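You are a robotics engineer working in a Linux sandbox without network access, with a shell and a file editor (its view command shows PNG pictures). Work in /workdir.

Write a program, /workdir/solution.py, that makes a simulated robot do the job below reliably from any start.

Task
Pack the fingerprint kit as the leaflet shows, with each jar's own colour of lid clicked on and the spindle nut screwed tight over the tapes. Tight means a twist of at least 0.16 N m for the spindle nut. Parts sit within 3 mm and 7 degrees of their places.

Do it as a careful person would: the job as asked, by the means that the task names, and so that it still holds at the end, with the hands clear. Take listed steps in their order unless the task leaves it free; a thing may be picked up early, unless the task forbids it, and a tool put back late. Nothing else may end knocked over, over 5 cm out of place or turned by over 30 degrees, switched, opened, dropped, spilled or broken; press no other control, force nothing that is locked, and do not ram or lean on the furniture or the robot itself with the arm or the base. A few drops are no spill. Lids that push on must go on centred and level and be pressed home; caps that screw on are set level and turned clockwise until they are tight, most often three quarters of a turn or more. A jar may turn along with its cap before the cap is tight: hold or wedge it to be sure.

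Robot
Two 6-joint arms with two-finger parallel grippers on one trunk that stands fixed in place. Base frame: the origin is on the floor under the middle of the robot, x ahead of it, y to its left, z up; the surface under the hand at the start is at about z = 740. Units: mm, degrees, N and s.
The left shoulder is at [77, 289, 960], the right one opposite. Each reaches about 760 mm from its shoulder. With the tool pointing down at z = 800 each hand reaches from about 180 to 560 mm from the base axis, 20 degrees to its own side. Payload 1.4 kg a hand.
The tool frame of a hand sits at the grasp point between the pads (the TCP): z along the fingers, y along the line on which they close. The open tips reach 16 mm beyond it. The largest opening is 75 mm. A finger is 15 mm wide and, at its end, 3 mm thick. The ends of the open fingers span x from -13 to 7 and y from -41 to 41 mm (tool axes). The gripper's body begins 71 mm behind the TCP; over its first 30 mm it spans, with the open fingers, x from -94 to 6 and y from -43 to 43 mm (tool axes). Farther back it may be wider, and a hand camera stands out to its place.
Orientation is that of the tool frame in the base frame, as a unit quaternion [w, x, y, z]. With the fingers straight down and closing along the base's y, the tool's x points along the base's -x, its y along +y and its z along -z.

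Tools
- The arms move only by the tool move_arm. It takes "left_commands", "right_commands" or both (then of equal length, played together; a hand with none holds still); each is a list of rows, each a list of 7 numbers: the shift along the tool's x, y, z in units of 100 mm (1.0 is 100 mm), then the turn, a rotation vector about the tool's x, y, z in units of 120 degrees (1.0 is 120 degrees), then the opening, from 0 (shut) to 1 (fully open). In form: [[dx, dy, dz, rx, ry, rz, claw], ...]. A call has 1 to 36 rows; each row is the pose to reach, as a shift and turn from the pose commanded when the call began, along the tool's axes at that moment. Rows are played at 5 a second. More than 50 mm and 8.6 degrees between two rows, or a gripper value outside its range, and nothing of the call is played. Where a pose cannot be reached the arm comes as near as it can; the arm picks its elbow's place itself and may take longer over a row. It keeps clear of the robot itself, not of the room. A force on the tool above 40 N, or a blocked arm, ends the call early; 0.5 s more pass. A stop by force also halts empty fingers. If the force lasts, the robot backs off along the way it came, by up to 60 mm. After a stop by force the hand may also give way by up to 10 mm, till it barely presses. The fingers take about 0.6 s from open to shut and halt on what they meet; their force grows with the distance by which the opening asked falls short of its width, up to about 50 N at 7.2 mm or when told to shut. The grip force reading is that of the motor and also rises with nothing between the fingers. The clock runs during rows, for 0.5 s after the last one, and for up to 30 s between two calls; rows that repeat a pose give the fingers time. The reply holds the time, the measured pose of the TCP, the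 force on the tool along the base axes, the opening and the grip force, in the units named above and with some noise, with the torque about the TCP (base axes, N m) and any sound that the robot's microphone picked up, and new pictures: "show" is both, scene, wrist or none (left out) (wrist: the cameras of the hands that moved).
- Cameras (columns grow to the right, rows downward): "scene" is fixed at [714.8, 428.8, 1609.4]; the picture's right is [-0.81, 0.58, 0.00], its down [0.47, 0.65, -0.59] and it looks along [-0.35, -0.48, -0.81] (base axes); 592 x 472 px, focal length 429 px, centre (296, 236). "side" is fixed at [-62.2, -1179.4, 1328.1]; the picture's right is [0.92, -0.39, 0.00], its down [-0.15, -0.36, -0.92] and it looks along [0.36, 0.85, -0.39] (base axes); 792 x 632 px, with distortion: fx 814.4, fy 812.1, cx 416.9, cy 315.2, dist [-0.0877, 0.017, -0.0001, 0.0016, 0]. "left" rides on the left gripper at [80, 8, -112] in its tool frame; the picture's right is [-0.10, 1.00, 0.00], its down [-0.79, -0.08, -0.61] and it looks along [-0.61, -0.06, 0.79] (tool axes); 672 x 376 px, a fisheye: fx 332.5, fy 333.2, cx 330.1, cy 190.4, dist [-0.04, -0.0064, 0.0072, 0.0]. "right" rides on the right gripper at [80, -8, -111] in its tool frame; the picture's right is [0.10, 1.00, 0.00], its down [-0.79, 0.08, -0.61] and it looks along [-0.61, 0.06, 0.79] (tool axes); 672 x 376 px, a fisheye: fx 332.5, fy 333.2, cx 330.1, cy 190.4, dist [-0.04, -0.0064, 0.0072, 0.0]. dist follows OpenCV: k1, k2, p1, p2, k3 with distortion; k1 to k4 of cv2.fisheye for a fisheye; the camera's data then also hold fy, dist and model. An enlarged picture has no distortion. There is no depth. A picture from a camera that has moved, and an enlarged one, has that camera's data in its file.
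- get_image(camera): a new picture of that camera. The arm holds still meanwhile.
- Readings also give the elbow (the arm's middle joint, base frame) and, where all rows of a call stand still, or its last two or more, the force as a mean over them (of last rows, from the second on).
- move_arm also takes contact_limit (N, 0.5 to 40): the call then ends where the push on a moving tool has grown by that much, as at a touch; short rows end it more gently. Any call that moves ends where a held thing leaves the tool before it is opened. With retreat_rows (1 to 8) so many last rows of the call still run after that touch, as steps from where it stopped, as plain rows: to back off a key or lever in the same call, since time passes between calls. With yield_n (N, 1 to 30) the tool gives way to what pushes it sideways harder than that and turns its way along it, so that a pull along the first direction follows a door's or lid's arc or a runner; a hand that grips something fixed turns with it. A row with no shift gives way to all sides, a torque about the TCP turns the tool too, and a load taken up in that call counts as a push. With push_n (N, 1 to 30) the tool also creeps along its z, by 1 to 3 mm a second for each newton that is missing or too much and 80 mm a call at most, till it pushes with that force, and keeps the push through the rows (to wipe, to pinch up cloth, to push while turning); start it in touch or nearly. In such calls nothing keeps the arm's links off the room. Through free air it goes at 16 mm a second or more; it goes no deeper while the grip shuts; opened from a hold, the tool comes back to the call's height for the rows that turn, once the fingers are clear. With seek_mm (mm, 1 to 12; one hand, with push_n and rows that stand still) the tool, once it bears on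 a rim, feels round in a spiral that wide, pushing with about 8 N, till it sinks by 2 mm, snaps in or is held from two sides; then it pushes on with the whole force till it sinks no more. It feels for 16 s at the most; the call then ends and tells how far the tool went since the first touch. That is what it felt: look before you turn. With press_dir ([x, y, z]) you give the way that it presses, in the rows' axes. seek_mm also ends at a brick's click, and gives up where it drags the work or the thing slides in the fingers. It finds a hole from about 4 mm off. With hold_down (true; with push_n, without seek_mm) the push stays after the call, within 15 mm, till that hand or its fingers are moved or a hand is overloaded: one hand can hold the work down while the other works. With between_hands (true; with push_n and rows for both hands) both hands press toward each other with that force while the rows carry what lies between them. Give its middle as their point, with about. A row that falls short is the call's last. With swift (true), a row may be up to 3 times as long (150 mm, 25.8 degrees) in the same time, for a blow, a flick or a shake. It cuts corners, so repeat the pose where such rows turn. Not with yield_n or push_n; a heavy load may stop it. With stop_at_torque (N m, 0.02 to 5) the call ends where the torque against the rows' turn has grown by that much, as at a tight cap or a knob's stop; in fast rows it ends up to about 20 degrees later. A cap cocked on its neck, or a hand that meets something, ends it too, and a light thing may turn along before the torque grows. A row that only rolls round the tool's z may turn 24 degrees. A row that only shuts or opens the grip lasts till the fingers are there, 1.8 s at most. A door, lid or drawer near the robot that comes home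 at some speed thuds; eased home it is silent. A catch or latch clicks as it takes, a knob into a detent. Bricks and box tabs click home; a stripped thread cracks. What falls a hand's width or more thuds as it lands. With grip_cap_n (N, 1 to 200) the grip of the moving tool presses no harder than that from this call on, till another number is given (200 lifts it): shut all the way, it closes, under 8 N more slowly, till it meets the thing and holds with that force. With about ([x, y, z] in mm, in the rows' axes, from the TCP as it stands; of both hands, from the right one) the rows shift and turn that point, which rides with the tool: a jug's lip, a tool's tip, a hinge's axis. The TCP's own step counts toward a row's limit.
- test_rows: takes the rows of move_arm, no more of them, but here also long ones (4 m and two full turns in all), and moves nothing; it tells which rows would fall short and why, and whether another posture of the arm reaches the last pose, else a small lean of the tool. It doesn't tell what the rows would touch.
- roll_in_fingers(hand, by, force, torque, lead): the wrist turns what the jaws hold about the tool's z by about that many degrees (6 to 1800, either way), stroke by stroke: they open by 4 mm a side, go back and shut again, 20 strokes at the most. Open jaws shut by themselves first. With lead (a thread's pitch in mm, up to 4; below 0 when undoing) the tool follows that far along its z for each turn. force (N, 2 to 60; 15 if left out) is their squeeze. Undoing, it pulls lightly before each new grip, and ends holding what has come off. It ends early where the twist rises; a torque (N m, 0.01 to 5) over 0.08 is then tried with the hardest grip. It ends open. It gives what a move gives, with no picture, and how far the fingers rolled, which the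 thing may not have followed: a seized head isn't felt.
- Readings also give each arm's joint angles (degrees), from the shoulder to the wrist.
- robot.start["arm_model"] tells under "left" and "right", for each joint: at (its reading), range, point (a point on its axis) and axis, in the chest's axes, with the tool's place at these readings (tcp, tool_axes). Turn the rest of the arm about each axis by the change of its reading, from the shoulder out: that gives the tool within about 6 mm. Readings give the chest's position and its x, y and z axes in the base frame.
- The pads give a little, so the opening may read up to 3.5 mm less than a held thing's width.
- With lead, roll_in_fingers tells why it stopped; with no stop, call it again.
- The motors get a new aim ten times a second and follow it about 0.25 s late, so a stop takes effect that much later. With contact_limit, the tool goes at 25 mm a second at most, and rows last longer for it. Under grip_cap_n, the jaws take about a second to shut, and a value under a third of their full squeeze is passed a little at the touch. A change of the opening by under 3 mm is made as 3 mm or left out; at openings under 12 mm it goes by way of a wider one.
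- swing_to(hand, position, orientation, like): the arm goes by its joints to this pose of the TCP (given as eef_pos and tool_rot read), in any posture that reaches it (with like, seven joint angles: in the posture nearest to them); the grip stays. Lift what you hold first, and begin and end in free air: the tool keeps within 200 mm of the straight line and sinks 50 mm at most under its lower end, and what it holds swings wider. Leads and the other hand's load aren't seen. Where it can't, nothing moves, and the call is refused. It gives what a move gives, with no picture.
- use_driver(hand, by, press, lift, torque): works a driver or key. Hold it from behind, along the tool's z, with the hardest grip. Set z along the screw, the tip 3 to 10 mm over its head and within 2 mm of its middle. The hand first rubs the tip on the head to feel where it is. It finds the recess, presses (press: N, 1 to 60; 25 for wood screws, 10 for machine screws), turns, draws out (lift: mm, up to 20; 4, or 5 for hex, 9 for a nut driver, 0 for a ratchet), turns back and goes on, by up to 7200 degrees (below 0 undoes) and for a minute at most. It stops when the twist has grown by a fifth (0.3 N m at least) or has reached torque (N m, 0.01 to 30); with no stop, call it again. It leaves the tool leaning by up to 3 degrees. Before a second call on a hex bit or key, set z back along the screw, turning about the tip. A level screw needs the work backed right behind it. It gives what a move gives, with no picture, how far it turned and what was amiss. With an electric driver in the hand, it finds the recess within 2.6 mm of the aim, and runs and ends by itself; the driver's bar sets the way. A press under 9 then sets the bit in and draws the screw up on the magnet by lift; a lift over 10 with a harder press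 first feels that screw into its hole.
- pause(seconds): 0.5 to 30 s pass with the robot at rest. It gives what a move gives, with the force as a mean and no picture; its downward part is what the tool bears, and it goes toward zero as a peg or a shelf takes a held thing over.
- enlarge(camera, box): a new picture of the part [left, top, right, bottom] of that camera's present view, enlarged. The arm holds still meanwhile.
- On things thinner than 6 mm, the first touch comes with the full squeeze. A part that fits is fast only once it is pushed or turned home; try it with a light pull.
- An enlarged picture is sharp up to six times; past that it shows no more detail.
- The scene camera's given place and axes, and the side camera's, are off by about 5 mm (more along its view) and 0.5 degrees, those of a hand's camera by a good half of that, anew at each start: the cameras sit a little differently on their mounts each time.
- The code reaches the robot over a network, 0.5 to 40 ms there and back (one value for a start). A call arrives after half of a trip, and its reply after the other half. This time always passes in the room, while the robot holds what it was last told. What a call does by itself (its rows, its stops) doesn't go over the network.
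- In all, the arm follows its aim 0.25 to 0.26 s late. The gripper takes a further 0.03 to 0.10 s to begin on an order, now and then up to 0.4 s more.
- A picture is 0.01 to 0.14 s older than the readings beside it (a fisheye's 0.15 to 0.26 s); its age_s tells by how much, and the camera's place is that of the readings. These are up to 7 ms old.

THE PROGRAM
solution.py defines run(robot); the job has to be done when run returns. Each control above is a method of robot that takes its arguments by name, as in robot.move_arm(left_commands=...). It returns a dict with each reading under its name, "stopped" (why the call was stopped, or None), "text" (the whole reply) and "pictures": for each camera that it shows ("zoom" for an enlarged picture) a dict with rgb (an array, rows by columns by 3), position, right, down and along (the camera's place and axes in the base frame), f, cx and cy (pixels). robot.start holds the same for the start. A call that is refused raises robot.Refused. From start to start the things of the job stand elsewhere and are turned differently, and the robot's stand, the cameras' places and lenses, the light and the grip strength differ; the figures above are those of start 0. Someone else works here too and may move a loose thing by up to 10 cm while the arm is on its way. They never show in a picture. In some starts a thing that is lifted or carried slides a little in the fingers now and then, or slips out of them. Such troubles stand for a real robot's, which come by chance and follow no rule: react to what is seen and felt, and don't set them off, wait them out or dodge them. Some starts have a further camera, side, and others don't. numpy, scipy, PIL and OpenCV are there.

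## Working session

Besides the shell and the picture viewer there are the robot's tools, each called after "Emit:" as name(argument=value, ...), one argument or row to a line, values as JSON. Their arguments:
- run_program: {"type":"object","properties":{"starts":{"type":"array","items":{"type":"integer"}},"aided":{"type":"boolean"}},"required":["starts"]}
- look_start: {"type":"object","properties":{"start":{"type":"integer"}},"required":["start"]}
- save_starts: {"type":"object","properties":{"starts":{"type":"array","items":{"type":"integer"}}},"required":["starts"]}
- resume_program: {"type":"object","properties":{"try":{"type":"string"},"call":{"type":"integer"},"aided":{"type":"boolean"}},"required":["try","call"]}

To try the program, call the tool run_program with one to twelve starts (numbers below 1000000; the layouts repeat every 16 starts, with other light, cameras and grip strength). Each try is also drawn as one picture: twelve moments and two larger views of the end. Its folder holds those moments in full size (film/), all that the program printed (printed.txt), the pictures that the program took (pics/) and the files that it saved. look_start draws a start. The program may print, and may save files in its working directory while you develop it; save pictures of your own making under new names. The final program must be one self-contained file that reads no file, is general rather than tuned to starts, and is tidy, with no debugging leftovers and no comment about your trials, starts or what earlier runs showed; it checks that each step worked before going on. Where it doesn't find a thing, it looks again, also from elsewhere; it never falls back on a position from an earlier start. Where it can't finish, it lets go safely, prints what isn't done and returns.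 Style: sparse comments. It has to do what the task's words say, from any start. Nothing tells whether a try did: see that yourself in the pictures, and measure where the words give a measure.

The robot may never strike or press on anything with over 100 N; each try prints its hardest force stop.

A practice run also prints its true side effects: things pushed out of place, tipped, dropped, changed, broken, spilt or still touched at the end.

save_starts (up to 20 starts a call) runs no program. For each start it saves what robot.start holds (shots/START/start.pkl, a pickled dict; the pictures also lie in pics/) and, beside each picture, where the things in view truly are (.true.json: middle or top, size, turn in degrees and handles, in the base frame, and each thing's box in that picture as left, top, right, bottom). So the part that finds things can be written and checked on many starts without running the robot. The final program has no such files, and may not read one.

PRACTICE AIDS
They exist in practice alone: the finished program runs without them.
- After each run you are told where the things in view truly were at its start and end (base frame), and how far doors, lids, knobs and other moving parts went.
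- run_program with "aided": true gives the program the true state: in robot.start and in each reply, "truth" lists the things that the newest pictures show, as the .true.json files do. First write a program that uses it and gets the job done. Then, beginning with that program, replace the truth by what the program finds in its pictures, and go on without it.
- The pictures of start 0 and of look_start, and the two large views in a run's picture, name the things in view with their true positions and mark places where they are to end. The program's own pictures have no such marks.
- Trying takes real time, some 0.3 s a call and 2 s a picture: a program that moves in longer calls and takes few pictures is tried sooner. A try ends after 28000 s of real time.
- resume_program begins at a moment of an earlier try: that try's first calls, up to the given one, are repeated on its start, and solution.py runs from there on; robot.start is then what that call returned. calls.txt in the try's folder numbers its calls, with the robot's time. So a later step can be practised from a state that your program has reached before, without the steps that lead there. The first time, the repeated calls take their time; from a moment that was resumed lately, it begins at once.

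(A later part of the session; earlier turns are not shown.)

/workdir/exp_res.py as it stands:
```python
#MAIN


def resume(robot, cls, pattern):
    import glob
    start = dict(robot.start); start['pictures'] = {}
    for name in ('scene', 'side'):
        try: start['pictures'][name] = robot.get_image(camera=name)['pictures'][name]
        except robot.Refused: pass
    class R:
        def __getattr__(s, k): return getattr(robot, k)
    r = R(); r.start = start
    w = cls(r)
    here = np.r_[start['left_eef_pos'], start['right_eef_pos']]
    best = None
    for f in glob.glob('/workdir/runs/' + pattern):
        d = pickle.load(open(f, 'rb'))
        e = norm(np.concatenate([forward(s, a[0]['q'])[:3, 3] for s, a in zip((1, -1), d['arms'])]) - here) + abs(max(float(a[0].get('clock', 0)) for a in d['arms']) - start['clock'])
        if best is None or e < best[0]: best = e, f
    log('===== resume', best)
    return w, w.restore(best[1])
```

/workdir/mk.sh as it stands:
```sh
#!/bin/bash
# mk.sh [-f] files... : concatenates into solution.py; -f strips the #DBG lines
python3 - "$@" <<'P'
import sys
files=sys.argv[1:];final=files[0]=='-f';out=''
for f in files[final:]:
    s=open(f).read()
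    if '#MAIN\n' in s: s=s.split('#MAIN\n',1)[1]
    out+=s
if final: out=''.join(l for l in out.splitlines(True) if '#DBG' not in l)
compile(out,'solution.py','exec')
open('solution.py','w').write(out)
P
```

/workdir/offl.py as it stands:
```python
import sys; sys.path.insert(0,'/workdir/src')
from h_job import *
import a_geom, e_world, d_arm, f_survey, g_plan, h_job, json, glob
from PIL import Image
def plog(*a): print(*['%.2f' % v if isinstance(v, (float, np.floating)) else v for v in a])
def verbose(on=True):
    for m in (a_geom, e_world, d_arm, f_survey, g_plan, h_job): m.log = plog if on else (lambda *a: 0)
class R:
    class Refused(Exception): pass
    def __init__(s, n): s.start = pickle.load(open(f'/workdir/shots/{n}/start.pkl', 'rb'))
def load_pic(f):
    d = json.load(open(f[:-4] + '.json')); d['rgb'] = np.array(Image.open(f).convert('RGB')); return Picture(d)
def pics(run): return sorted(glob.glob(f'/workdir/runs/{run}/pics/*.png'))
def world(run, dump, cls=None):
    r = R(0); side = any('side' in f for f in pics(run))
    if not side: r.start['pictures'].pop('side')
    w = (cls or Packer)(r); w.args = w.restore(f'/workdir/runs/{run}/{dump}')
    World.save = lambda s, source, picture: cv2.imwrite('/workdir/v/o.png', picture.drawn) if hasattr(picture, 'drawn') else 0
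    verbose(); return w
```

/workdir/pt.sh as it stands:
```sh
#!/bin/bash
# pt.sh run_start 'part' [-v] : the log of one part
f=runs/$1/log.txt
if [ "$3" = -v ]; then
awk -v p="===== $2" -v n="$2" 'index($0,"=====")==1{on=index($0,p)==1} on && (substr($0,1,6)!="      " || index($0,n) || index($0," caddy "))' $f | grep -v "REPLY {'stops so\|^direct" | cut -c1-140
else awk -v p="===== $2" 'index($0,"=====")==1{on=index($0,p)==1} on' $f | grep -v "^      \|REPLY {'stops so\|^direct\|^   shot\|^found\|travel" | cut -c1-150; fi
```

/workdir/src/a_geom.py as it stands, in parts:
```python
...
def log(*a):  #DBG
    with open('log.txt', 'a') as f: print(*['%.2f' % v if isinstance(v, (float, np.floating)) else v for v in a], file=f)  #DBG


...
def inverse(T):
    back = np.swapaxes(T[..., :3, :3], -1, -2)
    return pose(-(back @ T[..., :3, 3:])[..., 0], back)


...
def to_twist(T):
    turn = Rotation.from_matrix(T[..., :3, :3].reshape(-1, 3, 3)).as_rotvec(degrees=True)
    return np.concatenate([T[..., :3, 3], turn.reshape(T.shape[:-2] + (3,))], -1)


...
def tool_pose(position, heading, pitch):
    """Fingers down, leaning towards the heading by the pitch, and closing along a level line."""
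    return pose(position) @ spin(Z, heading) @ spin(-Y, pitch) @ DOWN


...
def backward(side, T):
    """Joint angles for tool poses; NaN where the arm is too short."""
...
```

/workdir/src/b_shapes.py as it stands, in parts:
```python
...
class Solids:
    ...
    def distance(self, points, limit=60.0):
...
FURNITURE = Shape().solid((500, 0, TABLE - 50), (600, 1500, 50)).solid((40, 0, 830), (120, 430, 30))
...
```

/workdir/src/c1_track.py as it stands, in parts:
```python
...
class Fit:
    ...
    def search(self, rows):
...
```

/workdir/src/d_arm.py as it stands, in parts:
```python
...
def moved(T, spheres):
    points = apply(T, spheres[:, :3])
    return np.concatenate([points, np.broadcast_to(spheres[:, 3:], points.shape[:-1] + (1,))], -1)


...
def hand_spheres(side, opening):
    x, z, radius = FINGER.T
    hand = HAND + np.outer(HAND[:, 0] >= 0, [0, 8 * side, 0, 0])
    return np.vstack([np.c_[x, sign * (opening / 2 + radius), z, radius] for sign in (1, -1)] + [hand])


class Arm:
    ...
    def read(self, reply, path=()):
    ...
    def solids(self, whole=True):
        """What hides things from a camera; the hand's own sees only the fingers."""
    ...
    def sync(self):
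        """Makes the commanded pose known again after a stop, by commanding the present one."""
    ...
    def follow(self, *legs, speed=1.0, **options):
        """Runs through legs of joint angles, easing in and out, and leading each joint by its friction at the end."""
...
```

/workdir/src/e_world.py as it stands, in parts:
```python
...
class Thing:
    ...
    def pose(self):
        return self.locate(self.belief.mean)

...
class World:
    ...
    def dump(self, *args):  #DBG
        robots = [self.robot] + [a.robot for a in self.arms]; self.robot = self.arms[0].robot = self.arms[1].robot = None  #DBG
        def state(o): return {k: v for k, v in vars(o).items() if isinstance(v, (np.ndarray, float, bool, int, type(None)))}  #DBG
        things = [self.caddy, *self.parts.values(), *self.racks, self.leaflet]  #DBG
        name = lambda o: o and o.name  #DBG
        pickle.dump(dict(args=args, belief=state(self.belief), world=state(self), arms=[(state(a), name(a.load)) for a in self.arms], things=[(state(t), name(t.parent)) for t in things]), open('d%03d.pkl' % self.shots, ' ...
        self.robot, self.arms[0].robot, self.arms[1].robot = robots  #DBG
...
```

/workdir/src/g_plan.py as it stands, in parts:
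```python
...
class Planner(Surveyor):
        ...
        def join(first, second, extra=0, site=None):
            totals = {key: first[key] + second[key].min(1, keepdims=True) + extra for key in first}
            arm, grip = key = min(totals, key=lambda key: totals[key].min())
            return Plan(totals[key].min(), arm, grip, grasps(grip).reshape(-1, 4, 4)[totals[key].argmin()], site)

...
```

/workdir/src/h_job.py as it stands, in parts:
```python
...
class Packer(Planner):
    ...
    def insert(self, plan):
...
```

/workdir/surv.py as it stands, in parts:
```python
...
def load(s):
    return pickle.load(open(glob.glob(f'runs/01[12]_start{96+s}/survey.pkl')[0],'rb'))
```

Emit:
resume_program(
  try="032_start118",
  call=45,
)

```text
start 118: the program ran to its end; ended at 111 s after 7 calls; force stops 0; side effects: none; picture: runs/033_start118/film.png
truly, at the start (base frame, mm): kit caddy middle [379.0, -19.0, 788.0], turned -86.0 degrees; powder jar middle [192.0, 162.0, 763.0], turned 1.0 degrees; powder jar middle [284.0, 269.0, 763.0], turned 175.0 degrees; powder jar middle [394.0, 439.0, 763.0], turned 25.0 degrees; powder brush middle [376.0, 334.0, 813.0], turned -94.0 degrees; powder brush middle [369.0, 230.0, 813.0], turned -94.0 degrees; magnetic wand middle [372.0, 282.0, 797.0], turned -94.0 degrees; card pack middle [467.0, -299.0, 781.0], turned -120.0 degrees; card pack middle [443.0, -341.0, 781.0], turned -120.0 degrees; ink box middle [492.0, -258.0, 781.0], turned -120.0 degrees; ultraviolet torch middle [306.0, -456.0, 783.0], turned 93.0 degrees; brass loupe middle [524.0, -111.0, 762.0], turned 70.0 degrees; lifting tape roll middle [229.0, -155.0, 752.0], turned -93.0 degrees; lifting tape roll middle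 [203.0, -259.0, 752.0], turned 31.0 degrees; jar lid middle [204.0, 299.0, 747.0], turned 15.0 degrees; jar lid middle [534.0, 183.0, 747.0], turned -10.0 degrees
truly, at the end (base frame, mm): kit caddy middle [379.0, -19.0, 788.0], turned -86.0 degrees; powder jar middle [192.0, 162.0, 763.0], turned 1.0 degrees; powder jar middle [284.0, 269.0, 763.0], turned 175.0 degrees; powder jar middle [394.0, 439.0, 763.0], turned 25.0 degrees; powder brush middle [376.0, 334.0, 813.0], turned -94.0 degrees; powder brush middle [369.0, 230.0, 813.0], turned -94.0 degrees; magnetic wand middle [372.0, 282.0, 797.0], turned -94.0 degrees; card pack middle [467.0, -299.0, 781.0], turned -120.0 degrees; card pack middle [443.0, -341.0, 781.0], turned -120.0 degrees; ink box middle [492.0, -258.0, 781.0], turned -120.0 degrees; ultraviolet torch middle [306.0, -456.0, 783.0], turned 93.0 degrees; brass loupe middle [524.0, -111.0, 762.0], turned 70.0 degrees; lifting tape roll middle [229.0, -155.0, 752.0], turned -93.0 degrees; lifting tape roll middle [203.0, -259.0, 752.0], turned 31.0 degrees; jar lid middle [204.0, 299.0, 747.0], turned 15.0 degrees; jar lid middle [534.0, 183.0, 747.0], turned -10.0 degrees
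0\nleft_gripper_force: 0.0\nleft_joint angles: [43.6, 6.7, 0.0, 124.5, 58.9, 87.5, 9.1]\nleft_elbow: [97.1, 265.1, 1221.8]\nleft hand out of reach, approached as far as the arm can: row 16 (row 16: the arm would meet the robot's body; short by 5.0 mm and 0.0 degrees)\nright_eef_pos: [206.7, -403.6, 1046.9]\nright_tool_rot: [0.243, 0.291, 0.922, -0.076]\nright_force: [-0.1, -0.6, 0.8]\nright_ft_torque: [-0.02, 0.12, 0.03]\nright_gripper_width: 75.0\nright_gripper_force: 0.1\nright_joint angles: [-35.3, -35.0, 0.0, 115.1, 70.4, 89.9, -0.2]\nright_elbow: [-46.9, -224.1, 1175.8]\nleft joints allow a turn about the tool's z of: [130.0, -110.0]\nchest position: [0.1, 0.0, 960.0]\nchest axes: [[1.0, 0.0, 0.0], [0.0, 1.0, 0.0], [0.0, 0.0, 1.0]]", 'clock': 109.5, 'left_eef_pos': [187.4, 158.8, 877.4], 'left_tool_rot': [-0.088, 0.294, 0.952, 0.02], 'left_force': [1.3, 1.4, 2.0], 'left_ft_torque': [0.06, 0.03, -0.04], 'left_gripper_width': 54.0, 'left_gripper_force': 0.0, 'left_joint angles': [43.6, 6.7, 0.0, 124.5, 58.9, 87.5, 9.1], 'left_elbow': [97.1, 265.1, 1221.8], 'left hand out of reach, approached as far as the arm can': "row 16 (row 16: the arm would meet the robot's body; short by 5.0 mm and 0.0 degrees)", 'right_eef_pos': [206.7, -403.6, 1046.9], 'right_tool_rot': [0.243, 0.291, 0.922, -0.076], 'right_force': [-0.1, -0.6, 0.8], 'right_ft_torque': [-0.02, 0.12, 0.03], 'right_gripper_width': 75.0, 'right_gripper_force': 0.1, 'right_joint angles': [-35.3, -35.0, 0.0, 115.1, 70.4, 89.9, -0.2], 'right_elbow': [-46.9, -224.1, 1175.8], "left joints allow a turn about the tool's z of": [130.0, -110.0], 'chest position': [0.1, 0.0, 960.0], 'chest axes': [[1.0, 0.0, 0.0], [0.0, 1.0, 0.0], [0.0, 0.0, 1.0]]}
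230 {'stopped': None, 'text': 'every row is in reach', 'every row is in reach': ''}
210 {'stopped': None, 'text': 'every row is in reach', 'every row is in reach': ''}
200 {'stopped': None, 'text': 'every row is in reach', 'every row is in reach': ''}
190 {'stopped': None, 'text': "left hand would fall short: row 1 (row 1: the arm would meet the robot's body; short by 83.0 mm and 2.0 degrees; no clear posture reaches the last pose from here; it does with the tool turned by [-12.0, 9.0, 3.0] degrees about the base axes)", 'left hand would fall short': "row 1 (row 1: the arm would meet the robot's body; short by 83.0 mm and 2.0 degrees; no clear posture reaches the last pose from here; it does with the tool turned by [-12.0, 9.0, 3.0] degrees about the base axes)"}
```

```bash
cd /workdir; cat > exp_a.py <<'E'
#MAIN


def run(robot):
    import re
    w, args = resume(robot, Packer, '032_start118/d*.pkl')
    arm = w.arms[0]
    arm.read(robot.start); arm.synced = False; arm.sync()
    arm.follow([backward(1, tool_pose([300, 162, 900], 0, 0))], hold=2)
    out = []
    for opening in (54, 30):
      for z in (790, 850):
        for pitch in (-25, -10, 0, 15):
            for heading in (-90, -60, -30, 0, 30, 60):
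                xs = np.arange(300, 160, -4.0)
                T = tool_pose(np.c_[xs, 0 * xs + 162, 0 * xs + z], heading, pitch)
                rows = np.c_[to_twist(inverse(arm.command) @ T) / np.repeat([100, 120], 3), np.full(len(xs), opening / 75)]
                text = robot.test_rows(left_commands=rows.tolist())['text']
                out.append((opening, z, pitch, heading, text))
    pickle.dump(out, open('probe.pkl', 'wb'))
E
./mk.sh src/[a-h]*.py exp_res.py exp_a.py
```

```text
(no output)
```

Emit:
resume_program(
  try="032_start118",
  call=45,
)

```text
start 118: the program ran to its end; ended at 116 s after 100 calls; force stops 0; side effects: none; picture: runs/034_start118/film.png
truly, at the start (base frame, mm): kit caddy middle [379.0, -19.0, 788.0], turned -86.0 degrees; powder jar middle [192.0, 162.0, 763.0], turned 1.0 degrees; powder jar middle [284.0, 269.0, 763.0], turned 175.0 degrees; powder jar middle [394.0, 439.0, 763.0], turned 25.0 degrees; powder brush middle [376.0, 334.0, 813.0], turned -94.0 degrees; powder brush middle [369.0, 230.0, 813.0], turned -94.0 degrees; magnetic wand middle [372.0, 282.0, 797.0], turned -94.0 degrees; card pack middle [467.0, -299.0, 781.0], turned -120.0 degrees; card pack middle [443.0, -341.0, 781.0], turned -120.0 degrees; ink box middle [492.0, -258.0, 781.0], turned -120.0 degrees; ultraviolet torch middle [306.0, -456.0, 783.0], turned 93.0 degrees; brass loupe middle [524.0, -111.0, 762.0], turned 70.0 degrees; lifting tape roll middle [229.0, -155.0, 752.0], turned -93.0 degrees; lifting tape roll middle [203.0, -259.0, 752.0], turned 31.0 degrees; jar lid middle [204.0, 299.0, 747.0], turned 15.0 degrees; jar lid middle [534.0, 183.0, 747.0], turned -10.0 degrees
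truly, at the end (base frame, mm): kit caddy middle [379.0, -19.0, 788.0], turned -86.0 degrees; powder jar middle [192.0, 162.0, 763.0], turned 1.0 degrees; powder jar middle [284.0, 269.0, 763.0], turned 175.0 degrees; powder jar middle [394.0, 439.0, 763.0], turned 25.0 degrees; powder brush middle [376.0, 334.0, 813.0], turned -94.0 degrees; powder brush middle [369.0, 230.0, 813.0], turned -94.0 degrees; magnetic wand middle [372.0, 282.0, 797.0], turned -94.0 degrees; card pack middle [467.0, -299.0, 781.0], turned -120.0 degrees; card pack middle [443.0, -341.0, 781.0], turned -120.0 degrees; ink box middle [492.0, -258.0, 781.0], turned -120.0 degrees; ultraviolet torch middle [306.0, -456.0, 783.0], turned 93.0 degrees; brass loupe middle [524.0, -111.0, 762.0], turned 70.0 degrees; lifting tape roll middle [229.0, -155.0, 752.0], turned -93.0 degrees; lifting tape roll middle [203.0, -259.0, 752.0], turned 31.0 degrees; jar lid middle [204.0, 299.0, 747.0], turned 15.0 degrees; jar lid middle [534.0, 183.0, 747.0], turned -10.0 degrees
```

```bash
cd /workdir; cat > t18.py <<'E'
import sys; sys.path.insert(0,'src')
from h_job import *
import re
out=pickle.load(open('runs/034_start118/probe.pkl','rb'))
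print(out[0][-1][:400]);print(out[9][-1][:400])
S=Solids([(pose(),FURNITURE.solids[1:2])])
for o,z,p,h,t in out:
    m=re.search(r'\(row (\d+): (.*?); short by ([\d.]+)',t)
    if not m: print(o,z,p,h,'free');continue
    x=300-4*(int(m[1])-1)+float(m[3])
    T=tool_pose([x,162,z],h,p);sp=moved(T,hand_spheres(1,o));g=S.distance(sp[:,:3],200)-sp[:,3]
    print(o,z,p,h,'x %.0f'%x,'gap %.1f'%g.min(),hand_spheres(1,o)[g.argmin()],m[2][:30],m[3])
E
python3 t18.py
```

```text
left hand would fall short: row 20, 21, 22, 23, 24, 25, 26, 27, 28, 29, 30, 31, 32, 33, 34, 35 (row 20: the arm would meet the robot's body; short by 4.0 mm and 0.0 degrees; no clear posture reaches the last pose from here)
left hand would fall short: row 35 (row 35: the arm would meet the robot's body; short by 5.0 mm and 0.0 degrees; no clear posture reaches the last pose from here)
54 790 -25 -90 x 228 gap 19.0 [ -3. -38. -48.  11.] the arm would meet the robot's 4.0
54 790 -25 -60 x 210 gap 17.6 [ -3. -38. -48.  11.] the arm would meet the robot's 6.0
54 790 -25 -30 x 189 gap 10.3 [  4.  -30.2  -7.    3.2] the arm would meet the robot's 5.0
54 790 -25 0 x 168 gap 4.4 [ 4.  30.2 -7.   3.2] the arm would meet the robot's 4.0
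54 790 -25 30 x 189 gap 10.3 [ 4.  30.2 -7.   3.2] the arm would meet the robot's 5.0
54 790 -25 60 x 209 gap 16.6 [ -3.  38. -48.  11.] the arm would meet the robot's 5.0
54 790 -10 -90 x 228 gap 19.0 [ -3. -38. -48.  11.] the arm would meet the robot's 4.0
54 790 -10 -60 x 217 gap 18.7 [ -3. -38. -48.  11.] the arm would meet the robot's 5.0
54 790 -10 -30 x 192 gap 11.5 [  4.  -30.2  -7.    3.2] the arm would meet the robot's 4.0
54 790 -10 0 x 169 gap 3.5 [ 4.  30.2 -7.   3.2] the arm would meet the robot's 5.0
54 790 -10 30 x 192 gap 11.5 [ 4.  30.2 -7.   3.2] the arm would meet the robot's 4.0
54 790 -10 60 x 216 gap 17.7 [ -3.  38. -48.  11.] the arm would meet the robot's 4.0
54 790 0 -90 x 228 gap 19.0 [ -3. -38. -48.  11.] the arm would meet the robot's 4.0
54 790 0 -60 x 221 gap 18.6 [ -3. -38. -48.  11.] the arm would meet the robot's 5.0
54 790 0 -30 x 201 gap 13.6 [ -3. -38. -48.  11.] the arm would meet the robot's 5.0
54 790 0 0 x 169 gap 1.0 [  0.  35. -35.   8.] the arm would meet the robot's 5.0
54 790 0 30 x 200 gap 12.6 [ -3.  38. -48.  11.] the arm would meet the robot's 4.0
54 790 0 60 x 220 gap 17.6 [ -3.  38. -48.  11.] the arm would meet the robot's 4.0
54 790 15 -90 x 227 gap 18.0 [ -3. -38. -48.  11.] the arm would meet the robot's 3.0
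54 790 15 -60 x 229 gap 9.6 [  85.    8. -115.   18.] the arm would meet the robot's 5.0
54 790 15 -30 x 214 gap 1.1 [  85.    8. -115.   18.] the arm would meet the robot's 6.0
54 790 15 0 x 188 gap 1.1 [  85.    8. -115.   18.] the arm would meet the robot's 4.0
54 790 15 30 x 215 gap 1.1 [  85.    8. -115.   18.] the arm would meet the robot's 7.0
54 790 15 60 x 229 gap 2.0 [  85.    8. -115.   18.] the arm would meet the robot's 5.0
54 850 -25 -90 x 223 gap 18.0 [-86. -36. -51.   9.] the arm would meet the robot's 3.0
54 850 -25 -60 x 206 gap 14.5 [  5.  -28.5  14.5   1.5] the arm would meet the robot's 6.0
54 850 -25 -30 x 195 gap 10.0 [  5.  -28.5  14.5   1.5] the arm would meet the robot's 3.0
54 850 -25 0 x 177 gap 4.8 [ 5.  28.5 14.5  1.5] the arm would meet the robot's 5.0
54 850 -25 30 x 195 gap 10.0 [ 5.  28.5 14.5  1.5] the arm would meet the robot's 3.0
54 850 -25 60 x 206 gap 14.5 [ 5.  28.5 14.5  1.5] the arm would meet the robot's 6.0
54 850 -10 -90 x 210 gap 13.7 [-33. -32. -21.   5.] the arm would meet the robot's 6.0
54 850 -10 -60 x 204 gap 13.3 [  4.  -30.2  -7.    3.2] the arm would meet the robot's 4.0
54 850 -10 -30 x 192 gap 9.8 [  5.  -28.5  14.5   1.5] the arm would meet the robot's 4.0
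54 850 -10 0 x 173 gap 4.1 [ 5.  28.5 14.5  1.5] the arm would meet the robot's 5.0
54 850 -10 30 x 192 gap 9.8 [ 5.  28.5 14.5  1.5] the arm would meet the robot's 4.0
54 850 -10 60 x 204 gap 13.3 [ 4.  30.2 -7.   3.2] the arm would meet the robot's 4.0
54 850 0 -90 x 208 gap 13.7 [  3.5 -31.  -15.    4. ] the arm would meet the robot's 4.0
54 850 0 -60 x 205 gap 13.1 [  3.5 -31.  -15.    4. ] the arm would meet the robot's 5.0
54 850 0 -30 x 191 gap 9.2 [  4.  -30.2  -7.    3.2] the arm would meet the robot's 3.0
54 850 0 0 x 170 gap 2.8 [ 4.  30.2 -7.   3.2] the arm would meet the robot's 6.0
54 850 0 30 x 191 gap 9.2 [ 4.  30.2 -7.   3.2] the arm would meet the robot's 3.0
54 850 0 60 x 205 gap 13.1 [  3.5  31.  -15.    4. ] the arm would meet the robot's 5.0
54 850 15 -90 x 208 gap 13.4 [  3.5 -31.  -15.    4. ] the arm would meet the robot's 4.0
54 850 15 -60 x 206 gap 11.9 [  3.5 -31.  -15.    4. ] the arm would meet the robot's 6.0
54 850 15 -30 x 197 gap 11.6 [  3.5 -31.  -15.    4. ] the arm would meet the robot's 5.0
54 850 15 0 x 172 gap 1.9 [  3.5  31.  -15.    4. ] the arm would meet the robot's 4.0
54 850 15 30 x 193 gap 7.8 [  3.5  31.  -15.    4. ] the arm would meet the robot's 5.0
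54 850 15 60 x 206 gap 11.9 [  3.5  31.  -15.    4. ] the arm would meet the robot's 6.0
30 790 -25 -90 x 228 gap 24.0 [-84. -33. -70.  11.] the arm would meet the robot's 4.0
30 790 -25 -60 x 210 gap 27.0 [ -4. -33. -70.  11.] the arm would meet the robot's 6.0
30 790 -25 -30 x 189 gap 16.2 [  4.5 -17.5   1.    2.5] the arm would meet the robot's 5.0
30 790 -25 0 x 168 gap 4.4 [ 4.  18.2 -7.   3.2] the arm would meet the robot's 4.0
30 790 -25 30 x 189 gap 16.2 [ 4.5 17.5  1.   2.5] the arm would meet the robot's 5.0
30 790 -25 60 x 209 gap 26.0 [ -4.  33. -70.  11.] the arm would meet the robot's 5.0
30 790 -10 -90 x 228 gap 24.0 [-84. -33. -70.  11.] the arm would meet the robot's 4.0
30 790 -10 -60 x 217 gap 25.5 [ -4. -33. -70.  11.] the arm would meet the robot's 5.0
30 790 -10 -30 x 192 gap 17.5 [  4.  -18.2  -7.    3.2] the arm would meet the robot's 4.0
30 790 -10 0 x 169 gap 3.5 [ 4.  18.2 -7.   3.2] the arm would meet the robot's 5.0
30 790 -10 30 x 192 gap 17.5 [ 4.  18.2 -7.   3.2] the arm would meet the robot's 4.0
30 790 -10 60 x 216 gap 24.5 [ -4.  33. -70.  11.] the arm would meet the robot's 4.0
30 790 0 -90 x 228 gap 24.0 [-84. -33. -70.  11.] the arm would meet the robot's 4.0
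30 790 0 -60 x 221 gap 23.4 [ -4. -33. -70.  11.] the arm would meet the robot's 5.0
30 790 0 -30 x 201 gap 17.0 [ -4. -33. -70.  11.] the arm would meet the robot's 5.0
30 790 0 0 x 169 gap 1.0 [  0.  23. -35.   8.] the arm would meet the robot's 5.0
30 790 0 30 x 200 gap 16.0 [ -4.  33. -70.  11.] the arm would meet the robot's 4.0
30 790 0 60 x 220 gap 22.4 [ -4.  33. -70.  11.] the arm would meet the robot's 4.0
30 790 15 -90 x 227 gap 23.0 [ -4. -33. -70.  11.] the arm would meet the robot's 3.0
30 790 15 -60 x 229 gap 9.6 [  85.    8. -115.   18.] the arm would meet the robot's 5.0
30 790 15 -30 x 214 gap 1.1 [  85.    8. -115.   18.] the arm would meet the robot's 6.0
30 790 15 0 x 188 gap 1.1 [  85.    8. -115.   18.] the arm would meet the robot's 4.0
30 790 15 30 x 215 gap 1.1 [  85.    8. -115.   18.] the arm would meet the robot's 7.0
30 790 15 60 x 229 gap 2.0 [  85.    8. -115.   18.] the arm would meet the robot's 5.0
30 850 -25 -90 x 223 gap 24.0 [-84. -33. -70.  11.] the arm would meet the robot's 3.0
30 850 -25 -60 x 206 gap 24.9 [  5.  -16.5  14.5   1.5] the arm would meet the robot's 6.0
30 850 -25 -30 x 195 gap 16.0 [  5.  -16.5  14.5   1.5] the arm would meet the robot's 3.0
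30 850 -25 0 x 177 gap 4.8 [ 5.  16.5 14.5  1.5] the arm would meet the robot's 5.0
30 850 -25 30 x 195 gap 16.0 [ 5.  16.5 14.5  1.5] the arm would meet the robot's 3.0
30 850 -25 60 x 206 gap 24.9 [ 5.  16.5 14.5  1.5] the arm would meet the robot's 6.0
30 850 -10 -90 x 210 gap 24.0 [-42. -22. -31.   7.] the arm would meet the robot's 6.0
30 850 -10 -60 x 204 gap 23.7 [  3.5 -19.  -15.    4. ] the arm would meet the robot's 4.0
30 850 -10 -30 x 192 gap 15.8 [  5.  -16.5  14.5   1.5] the arm would meet the robot's 4.0
30 850 -10 0 x 173 gap 4.1 [ 5.  16.5 14.5  1.5] the arm would meet the robot's 5.0
30 850 -10 30 x 192 gap 15.8 [ 5.  16.5 14.5  1.5] the arm would meet the robot's 4.0
30 850 -10 60 x 204 gap 23.7 [  3.5  19.  -15.    4. ] the arm would meet the robot's 4.0
30 850 0 -90 x 208 gap 25.1 [-33. -20. -21.   5.] the arm would meet the robot's 4.0
30 850 0 -60 x 205 gap 23.3 [  3.5 -19.  -15.    4. ] the arm would meet the robot's 5.0
30 850 0 -30 x 191 gap 15.1 [  3.5 -19.  -15.    4. ] the arm would meet the robot's 3.0
30 850 0 0 x 170 gap 2.8 [ 4.  18.2 -7.   3.2] the arm would meet the robot's 6.0
30 850 0 30 x 191 gap 15.1 [  3.5  19.  -15.    4. ] the arm would meet the robot's 3.0
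30 850 0 60 x 205 gap 23.3 [  3.5  19.  -15.    4. ] the arm would meet the robot's 5.0
30 850 15 -90 x 208 gap 24.8 [  2.  -20.5 -24.    5.5] the arm would meet the robot's 4.0
30 850 15 -60 x 206 gap 21.8 [  2.  -20.5 -24.    5.5] the arm would meet the robot's 6.0
30 850 15 -30 x 197 gap 17.5 [  3.5 -19.  -15.    4. ] the arm would meet the robot's 5.0
30 850 15 0 x 172 gap 1.9 [  3.5  19.  -15.    4. ] the arm would meet the robot's 4.0
30 850 15 30 x 193 gap 13.6 [  3.5  19.  -15.    4. ] the arm would meet the robot's 5.0
30 850 15 60 x 206 gap 21.8 [  2.   20.5 -24.    5.5] the arm would meet the robot's 6.0
```

```bash
cd /workdir
cat >> t18.py <<'E'
for oo in (75,85,90,95):
  G=[]
  for o,z,p,h,t in out:
    m=re.search(r'\(row (\d+): (.*?); short by ([\d.]+)',t)
    x=300-4*(int(m[1])-1)+float(m[3])
    T=tool_pose([x,162,z],h,p);sp=moved(T,hand_spheres(1,oo));G.append((S.distance(sp[:,:3],200)-sp[:,3]).min())
  print(oo,np.percentile(G,[0,10,50,90,100]))
E
python3 t18.py | tail -4; ./pt.sh 032_start115 loupe -v | grep -v "scene\|side" | head -20;  ./pt.sh 032_start117 'white cards' -v | grep -v "scene\|side" | head -12; ./pt.sh 032_start117 'outer brush' -v | grep -v "scene\|side" | head -14
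```

```text
75 [1.   1.99 4.66 8.5  9.64]
85 [-1.26  0.15  2.38  4.84  6.9 ]
90 [-3.4  -1.97  1.02  3.83  4.84]
95 [-5.9  -4.29 -0.2   3.07  4.84]
===== loupe 90.91
plan loupe 2.16 right Grip(width=35, tips=29, heading=None) pitch -0.00 heading 24.00 site None q [ 59.98  29.63 113.58  36.27  91.    33.49
  travel right [195.81 -25.98 830.01] via 880.01 800.00 short 0.28
      right caddy ok share 0.90 n 175 of 188 sur 2.22 [-0.89  0.65  0.5   0.17  0.04  0.14]
      right loupe ok share 0.86 n 42 of 49 sur 4.71 [-0.2   0.58 -0.11 -0.03 -0.02 -0.08]
      right loupe ok share 0.86 n 42 of 49 sur 0.37 [-0.34  0.68 -0.06  0.   -0.   -0.  ]
   shot 155 t 813.60
    lower [-0.53 -0.23  1.08] dq [ 0.08  2.72  1.76 -4.94  0.    0.  ] err [-0.04 -0.08  0.35 -0.7  -0.05 -0.16]
      right caddy ok share 0.90 n 148 of 164 sur 0.90 [-0.   -0.06 -0.1   0.02  0.01 -0.02]
      right loupe NO share 0.86 n 19 of 22 sur 0.27 [ 0.03 -0.02 -0.01 -0.    0.    0.  ]
   shot 156 t 815.60
FAILURE loupe it is not where it was seen
  travel right [ 210.94 -406.07 1051.67] via 894.67 800.00 short 2.00
   shot 157 t 823.80
   shot 158 t 823.80
   shot 159 t 823.80
   shot 160 t 823.80
   shot 161 t 823.80
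   shot 162 t 823.80
   shot 163 t 823.80
===== white cards 91.37
plan white cards 12.94 right Grip(width=16, tips=42, heading=90) pitch 50.00 heading 5.20 site None q [ -8.71  28.38 126.2  -23.76  77.94  -
  travel left [ 207.01  410.09 1055.52] via 846.58 800.00 short 8.45
  travel right [ 511.99 -341.89  857.26] via 857.26 800.00 short 7.79
      right caddy ok share 0.95 n 330 of 348 sur 1.70 [ 0.94  0.69  0.85  0.03 -0.13  0.08]
      right white cards NO share 0.42 n 23 of 55 sur 3.56 [ 0.51 -0.71 -0.16 -0.13  0.17  0.17]
      right white cards ok share 0.91 n 50 of 55 sur 1.82 [ 0.99 -1.73 -0.34  0.02  0.06  2.11]
   shot 143 t 540.00
    lower [ 0.09  4.34 -1.16] dq [-0.63  3.4   0.88 -4.   -1.95 -1.34] err [-0.49 -0.15  0.13 -0.29 -0.19 -0.03]
      right caddy ok share 0.89 n 329 of 363 sur 2.46 [-0.52 -0.45 -0.57  0.09 -0.   -0.13]
      right white cards ok share 0.64 n 43 of 68 sur 5.62 [-0.88  0.24  0.11 -0.01  0.06 -0.08]
      right white cards ok share 0.65 n 44 of 68 sur 1.37 [-1.1  -0.69 -0.09 -0.03  0.12 -0.02]
===== outer brush 254.86
plan outer brush 9.50 left Grip(width=24, tips=112, heading=None) pitch 50.00 heading -12.00 site None q [  6.77   6.58 135.88  -8.13  86.52
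  travel right [ 207.39 -401.59 1047.14] via 864.97 800.00 short 3.23
  travel left [442.75 245.48 927.02] via 927.02 800.00 short 12.72
      left caddy ok share 0.87 n 202 of 232 sur 1.41 [-0.58  0.51 -0.06  0.09  0.1   0.01]
      left outer brush NO share 0.29 n 28 of 95 sur 1.06 [-0.05 -0.04 -0.16 -0.03  0.    0.02]
      left outer brush NO share 0.35 n 29 of 95 sur 2.75 [-13.25   2.74  -0.4   -0.01   0.01   0.  ]
   shot 476 t 1857.00
FAILURE outer brush it is not where it was seen
   shot 477 t 1860.00
   shot 478 t 1860.00
   shot 479 t 1860.00
   shot 480 t 1860.00
   shot 481 t 1860.00
```

```bash
cd /workdir; ./pt.sh 032_start117 'white cards' -v | grep -v "scene\|side" | sed -n 12,16p; python3 - <<'E'
import cv2,numpy as np
L=[('115',155),('115',156),('117',143),('117',144),('117',476)]
import subprocess,re
t=subprocess.run("./pt.sh 032_start117 'inner brush' -v | grep -B1 FAILURE | head -1",shell=True,capture_output=True,text=True).stdout
L.append(('117',int(t.split()[1])))
ims=[]
for r,n in L:
    im=cv2.imread('runs/032_start%s/s%03d.jpg'%(r,n))[:470,180:830].copy();cv2.putText(im,r+' %d'%n,(5,20),0,0.7,(0,255,255),2);ims.append(im)
cv2.imwrite('v/m.png',np.vstack([np.hstack(ims[i:i+3]) for i in (0,3)]))
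E
```

```text
      right white cards ok share 0.65 n 44 of 68 sur 1.37 [-1.1  -0.69 -0.09 -0.03  0.12 -0.02]
   shot 144 t 542.00
  colour -0.06
FAILURE white cards it is not where it was seen
  travel right [ 206.19 -402.72 1047.59] via 896.73 800.00 short 18.00Traceback (most recent call last):
  File "<stdin>", line 5, in <module>
ValueError: invalid literal for int() with base 10: '-0.23'
```

View /workdir/v/m.png

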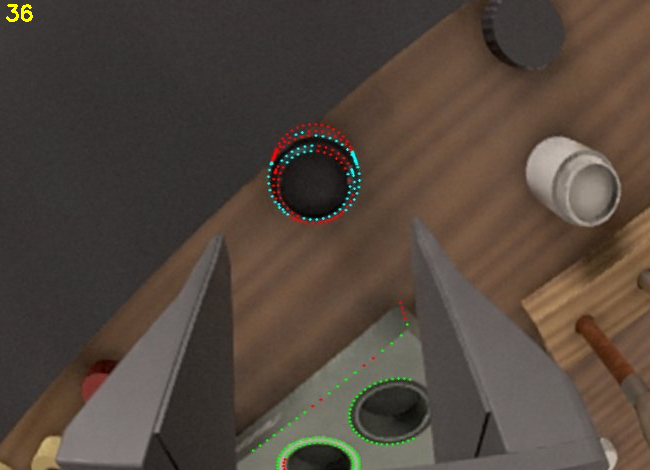

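```bash
cd /workdir; cat > mm.py <<'E'
import cv2,numpy as np,sys
# mm.py run cols start:shot ... : montage over several starts
run,cols=sys.argv[1],int(sys.argv[2]);ims=[]
for a in sys.argv[3:]:
    r,n=a.split(':');im=cv2.imread('runs/%s_start%s/s%03d.jpg'%(run,r,int(n)))
    if im is None: continue
    if im.shape[1]==1008: im=im[:470,180:830]
    else: im=cv2.resize(im,None,fx=470/im.shape[0],fy=470/im.shape[0],interpolation=cv2.INTER_AREA);im=np.pad(im,((0,0),(0,max(0,650-im.shape[1])),(0,0)))[:470,:650]
    im=im.copy();cv2.putText(im,a,(5,20),0,0.7,(0,255,255),2);ims.append(im)
while len(ims)%cols: ims.append(0*ims[0])
cv2.imwrite('v/m.png',np.vstack([np.hstack(ims[i:i+cols]) for i in range(0,len(ims),cols)]))
E
./pt.sh 032_start117 'inner brush' -v | grep -v "scene\|side" | head -16; n=$(./pt.sh 032_start117 'inner brush' -v | grep -B2 FAILURE | grep shot | head -1 | awk '{print $2}'); python3 mm.py 032 3 115:155 115:156 117:143 117:144 117:476 117:$n
```

```text
===== inner brush 382.21
plan inner brush 8.14 left Grip(width=24, tips=112, heading=None) pitch 45.00 heading -0.00 site None q [ -4.38  18.47 118.5    0.78  87.5  
  travel left [502.57 330.46 925.65] via 925.65 800.00 short 17.13
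      left caddy ok share 0.80 n 90 of 100 sur 1.56 [ 0.43  0.63 -1.22  0.16 -0.04  0.06]
      left inner brush ok share 0.67 n 64 of 95 sur 1.33 [ 0.09  0.24  0.17  0.01 -0.02 -0.03]
      left inner brush ok share 0.68 n 65 of 95 sur 0.57 [ 0.64  0.18 -0.14 -0.02  0.    0.  ]
   shot 716 t 2542.80
  colour -0.23
FAILURE inner brush it is not where it was seen
   shot 717 t 2545.80
   shot 718 t 2545.80
   shot 719 t 2545.80
   shot 720 t 2545.80
   shot 721 t 2545.80
   shot 722 t 2545.80
   shot 723 t 2545.80
```

View /workdir/v/m.png

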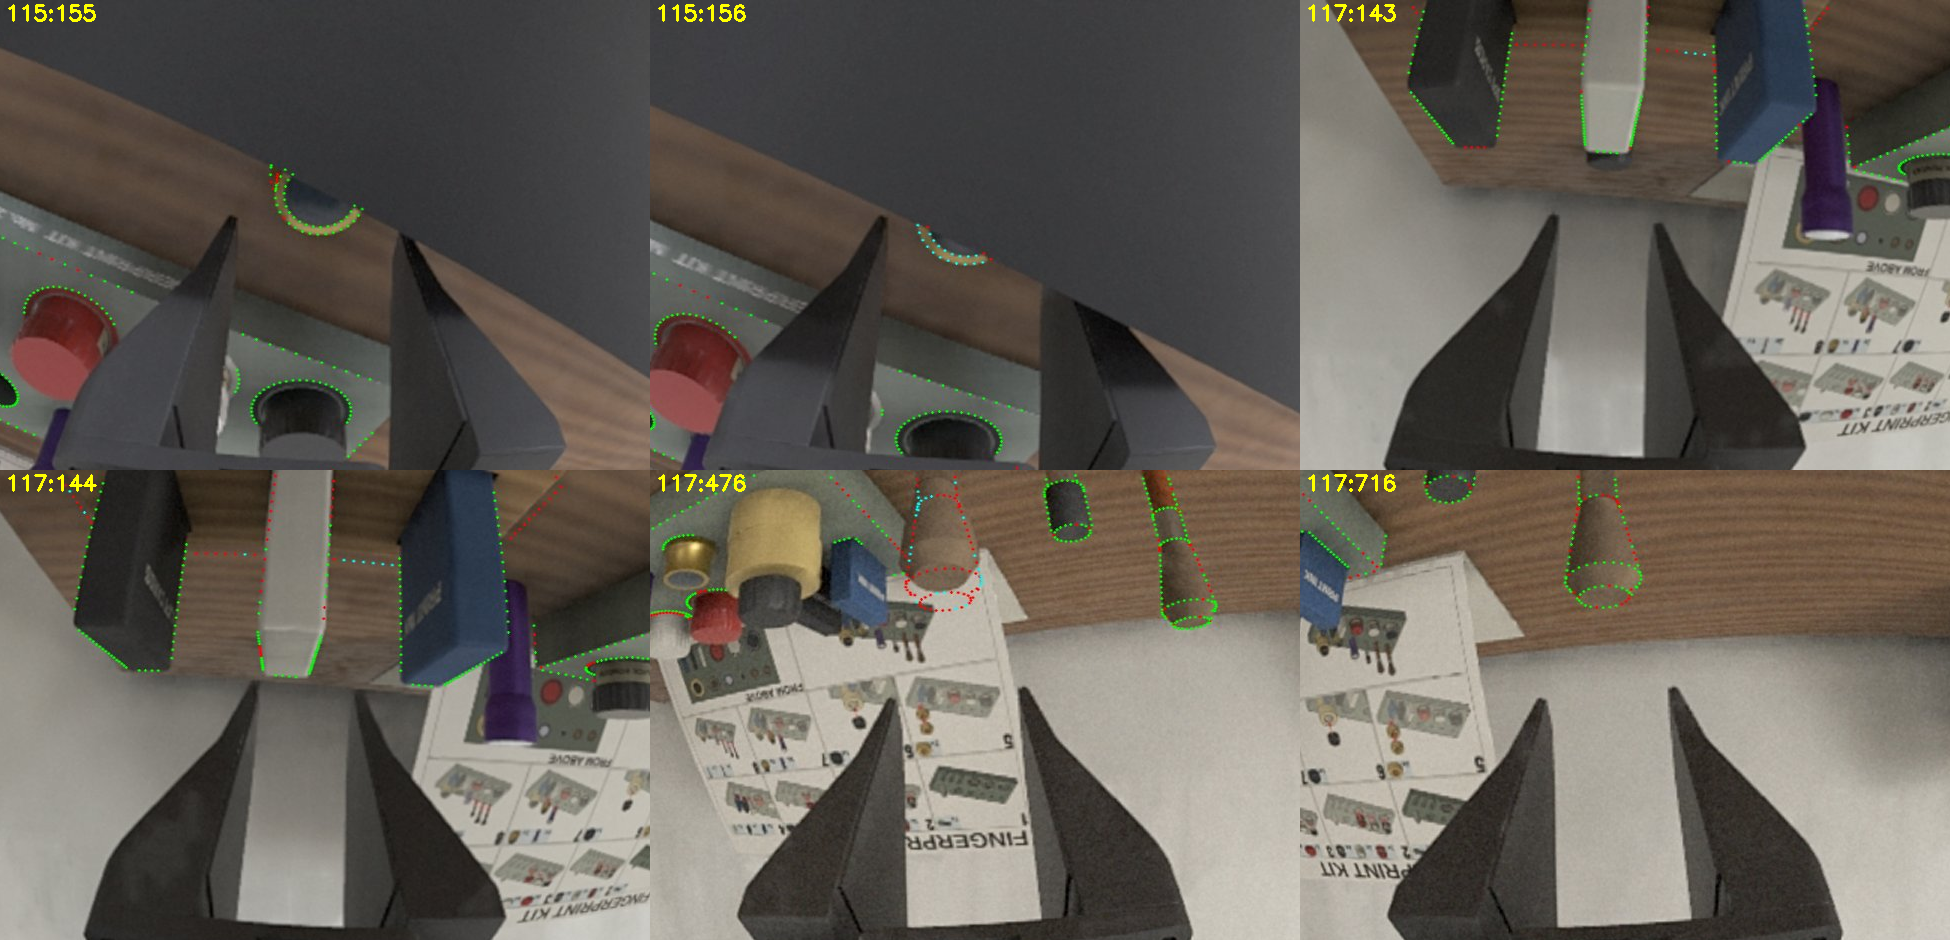

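```bash
cd /workdir; cat > rim.py <<'E'
import sys,re,glob,numpy as np
num=lambda s:[float(x) for x in re.findall(r'-?\d+\.?\d*',s)]
for d in sorted(glob.glob('runs/%s_start*'%sys.argv[1])):
    L=[l for l in open(d+'/log.txt') if not l.startswith(('      ','   shot'))]
    for i,l in enumerate(L):
        if l.startswith('====='): part=' '.join(l.split()[1:-1]);k=0
        if l.startswith('plan'): pitch=re.search(r'pitch (-?\d+)',l)[1]
        if l.startswith('  entered'):
            k+=1
            low=[x for x in L[:i] if x.startswith('    lower')][-1];nl=0
            for x in L[:i][::-1]:
                if x.startswith('    lower'):nl+=1
                elif 'REPLY' not in x: break
            nxt=[];
            for x in L[i+1:]:
                if x.startswith(('  align','  watched')) or 'NOT SEEN' in x or 'REPLY' in x: nxt.append(x)
                else: res=x;break
            al=[x for x in nxt if x.startswith('  align')]
            if not al: continue
            a=num(al[0]);e=num(l);lo=num(low)[:3]
            rim=res.startswith('  RIM')
            if rim or len(sys.argv)>2: print(d[-3:],'%-12s'%part,'p%3s'%pitch,k,'RIM' if rim else '   ','low%d %5.1f %5.1f'%(nl,lo[0],lo[1]),'| ent %5.1f %5.1f %5.1f'%(e[0],e[1],e[2]-e[3]-8),'F %5.1f'%e[6],'| seen %5.1f %5.1f %5.1f lean %.1f'%(a[0],a[1],a[2]-e[3]-8,a[3]),'sd %.2f %.2f'%tuple(a[4:6]),'ns' if any('NOT' in x for x in nxt) else '')
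E
python3 rim.py 032
```

```text
112 outer brush  p -0 1 RIM low4  -0.9   2.5 | ent  -3.2   8.3  -7.5 F   8.5 | seen  -0.5   4.2  -1.2 lean 0.9 sd 0.49 0.21 
112 outer brush  p -0 2 RIM low4   0.9   2.2 | ent  -0.8   5.5  -6.4 F   5.9 | seen   0.9   3.8  -1.0 lean 0.5 sd 0.24 0.15 
112 outer brush  p -0 3 RIM low1   0.9   0.6 | ent  -0.9   7.5  -7.5 F   5.2 | seen   2.6  -0.1  -0.9 lean 3.1 sd 0.33 0.16 
112 outer brush  p -0 4 RIM low4   0.5   2.0 | ent  -2.2   7.3  -6.1 F   5.6 | seen   0.6   3.5  -1.1 lean 1.5 sd 0.27 0.15 
112 outer brush  p -0 5 RIM low1   1.1   1.0 | ent  -4.7   7.1  -6.3 F   5.7 | seen  -0.7   2.4  -0.6 lean 2.0 sd 0.22 0.15 
113 red lid      p 10 1 RIM low1   0.9  -0.7 | ent  -1.6   0.7  -4.5 F  10.5 | seen  -0.9   0.1  -2.2 lean 8.7 sd 0.27 0.12 
113 red lid      p 10 2 RIM low1   1.1   0.0 | ent  -0.8   0.2  -4.2 F  14.8 | seen  -1.2   0.1  -1.1 lean 4.4 sd 0.31 0.13 
113 red lid      p 10 3 RIM low1   0.1  -0.2 | ent  -2.0  -0.7  -3.4 F  14.4 | seen  -1.8  -0.5  -0.6 lean 2.0 sd 0.30 0.12 
113 white cards  p 30 1 RIM low2  -0.2   0.0 | ent   1.9  -3.3  -2.7 F  13.0 | seen   0.9  -3.5   0.1 lean 1.6 sd 0.06 0.62 
113 ink box      p 30 1 RIM low1  -0.5  -0.3 | ent  -1.2  -0.9  -5.5 F   7.2 | seen  -0.6   3.1  -3.3 lean 6.0 sd 0.10 0.97 
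113 ink box      p 30 2 RIM low1  -0.6  -0.8 | ent   0.1  -5.2  -4.8 F   6.1 | seen  -0.8   4.8  -1.4 lean 7.4 sd 0.09 0.85 
113 outer brush  p 45 1 RIM low4  -1.0  -1.1 | ent  -6.1   5.4  -2.1 F   4.3 | seen   2.9  -0.6  -1.3 lean 3.4 sd 0.93 0.65 
114 black cards  p 15 1 RIM low2  -1.1   0.5 | ent  -1.2   7.1  -2.5 F  19.0 | seen  -1.9   9.1   0.2 lean 3.0 sd 0.07 0.48 
114 black cards  p 15 2 RIM low2   0.9   1.1 | ent  -2.5  13.5   0.9 F  14.4 | seen  -3.2   5.0  17.3 lean 9.9 sd 0.06 0.78 
114 black cards  p -0 4 RIM low4  -1.4  -0.7 | ent   1.3 -11.0  -6.4 F   9.4 | seen   1.1  -2.8   4.9 lean 2.7 sd 0.11 0.19 
114 black cards  p -0 6 RIM low1   0.9   0.9 | ent  -1.1   0.9  -3.1 F  16.7 | seen   0.7  -1.8   2.0 lean 1.3 sd 0.11 0.18 
114 black cards  p -0 7 RIM low1  -0.3  -0.0 | ent  -0.3   0.6  -2.1 F  16.3 | seen   0.7  -2.2   3.9 lean 0.5 sd 0.09 0.17 
114 black cards  p -0 8 RIM low4  -2.1   0.2 | ent  -1.6  -0.7  -1.3 F  20.6 | seen   0.3  -3.5  10.3 lean 3.8 sd 0.09 0.15 
114 black cards  p -0 9 RIM low4  -0.3   0.4 | ent  -2.1  -2.0  -3.8 F  19.4 | seen   0.7  -1.6   2.4 lean 1.3 sd 0.08 0.24 
114 ink box      p 10 1 RIM low4  -4.3  -1.2 | ent   0.1  -1.9  -6.9 F  17.8 | seen  -5.4   9.4  -1.4 lean 3.6 sd 0.12 0.48 
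114 ink box      p -0 3 RIM low4  -2.1   0.2 | ent  -1.0   3.9  -3.3 F  17.4 | seen  -2.3   5.7  -1.1 lean 1.2 sd 0.08 0.80 
114 outer brush  p 20 1 RIM low4  -3.1  -0.1 | ent   8.5  11.1  -2.4 F   6.7 | seen  -0.0  -3.0  -0.7 lean 6.0 sd 0.28 0.15 
114 outer brush  p 20 2 RIM low4  -3.4  -0.8 | ent  10.2  11.9  -3.1 F   5.8 | seen   0.1  -4.2   0.0 lean 5.8 sd 0.62 0.23 
114 outer brush  p 20 3 RIM low4  -2.7  -1.7 | ent   7.5  10.1  -2.5 F   6.5 | seen   2.3  -0.8   0.0 lean 3.5 sd 0.86 0.30 
114 outer brush  p 20 4 RIM low4  -1.7  -0.9 | ent   4.2   9.0  -2.1 F   4.3 | seen  -1.6  -2.4   0.1 lean 4.4 sd 0.75 0.29 
114 outer brush  p 20 5 RIM low2  -0.8  -0.9 | ent   5.6   7.0  -1.7 F   4.6 | seen   1.1  -2.8   0.2 lean 3.3 sd 1.28 0.39 
114 outer brush  p 20 6 RIM low4  -0.6  -1.7 | ent   6.3   7.5  -1.4 F   4.6 | seen   5.2   0.3  -0.0 lean 1.7 sd 1.25 0.43 
115 ink box      p -0 1 RIM low1  -0.3   0.2 | ent   0.0   4.1  -6.2 F   9.0 | seen  -0.5   0.8  -5.6 lean 4.0 sd 0.44 1.48 
115 outer brush  p  5 1 RIM low1  -0.2   0.7 | ent  -0.1   0.9  -6.1 F  11.9 | seen   1.5   2.0  -2.0 lean 0.4 sd 0.54 0.29 
116 black lid    p 10 1 RIM low1   0.6  -0.6 | ent  -0.0   0.8  -2.6 F  15.1 | seen  -0.9   0.3   0.4 lean 0.1 sd 0.11 0.16 
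116 white lid    p 30 1 RIM low1  -1.1  -0.8 | ent  -1.0  -0.5  -3.5 F  12.5 | seen  -0.5  -0.8  -0.6 lean 0.0 sd 0.21 0.07 
116 red lid      p 15 1 RIM low1  -0.6  -0.4 | ent  -0.0   0.7  -2.6 F  14.9 | seen  -0.1   0.3   0.1 lean 0.5 sd 0.11 0.17 
116 white cards  p 25 1 RIM low1  -1.1   0.6 | ent   0.4  -1.6  -5.2 F   6.8 | seen  -0.7  -2.4  -3.3 lean 0.3 sd 0.10 0.36 
116 torch        p -5 1 RIM low4   3.1   1.1 | ent  -3.4  -2.5  -2.4 F   8.1 | seen   1.4  -5.4  -0.2 lean 4.5 sd 0.18 0.09 
116 torch        p -5 2 RIM low4   2.9  -0.2 | ent  -3.9  -3.2  -1.6 F   7.7 | seen  -6.5  -1.5   1.3 lean 1.5 sd 0.29 0.16 
116 torch        p -5 3 RIM low4   4.1   3.1 | ent   2.4  -7.1  -0.8 F   5.8 | seen   3.7  -7.5   0.1 lean 3.3 sd 0.17 0.09 
116 outer brush  p 40 1 RIM low4  -3.0   0.6 | ent  -4.0  -2.0  -2.5 F   3.0 | seen   5.8   3.4   0.1 lean 4.3 sd 0.83 0.18 
116 inner brush  p 35 1 RIM low4  -1.9  -0.3 | ent  -8.6  -4.3  -2.2 F   4.3 | seen  -1.1   2.4  -0.1 lean 3.2 sd 0.63 0.21 
117 white lid    p 30 1 RIM low2  -0.5   0.0 | ent   0.6  -1.4  -2.3 F  12.5 | seen   0.9  -1.1  -0.2 lean 0.3 sd 0.13 0.21 
117 torch        p 25 1 RIM low4  -1.9  -1.3 | ent   2.0  -4.7  -3.1 F   7.4 | seen  -3.3   2.4   0.1 lean 5.6 sd 0.24 0.11 
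117 torch        p 25 2 RIM low4  -2.8  -1.5 | ent   3.8  -7.4  -2.9 F   6.6 | seen  -1.3   2.8  -0.7 lean 8.6 sd 0.20 0.11 
119 black lid    p -5 1 RIM low1   0.1   1.2 | ent   0.2  -0.3  -1.8 F  17.8 | seen   0.3   0.6   0.6 lean 0.3 sd 0.15 0.08 
119 torch        p 35 1 RIM low4  -1.3  -1.9 | ent   5.5  -9.8  -2.8 F   6.0 | seen  -2.7   2.7  -0.7 lean 11.4 sd 0.29 0.16 
119 torch        p 35 2 RIM low4  -1.7  -2.9 | ent   3.2  -8.4  -1.9 F   5.3 | seen  -2.3   2.3  -0.1 lean 6.0 sd 0.36 0.18 
119 outer brush  p 40 1 RIM low4  -1.4   3.0 | ent  -6.8  -3.0  -3.2 F   3.7 | seen   5.0   2.0   0.0 lean 5.0 sd 1.05 0.20 
119 outer brush  p 40 2 RIM low1  -0.7   1.2 | ent  -7.8  -3.5  -2.5 F   5.0 | seen   1.8   0.5  -0.5 lean 3.5 sd 1.10 0.18 
119 outer brush  p 40 3 RIM low2  -0.8   1.1 | ent  -6.4  -4.5  -2.6 F   4.7 | seen   2.6  -1.6  -0.3 lean 3.1 sd 1.22 0.21 
119 outer brush  p 40 4 RIM low1   0.2   0.9 | ent  -4.8  -2.9  -2.1 F   3.8 | seen   1.7  -0.3  -2.1 lean 1.8 sd 1.39 0.42 
```

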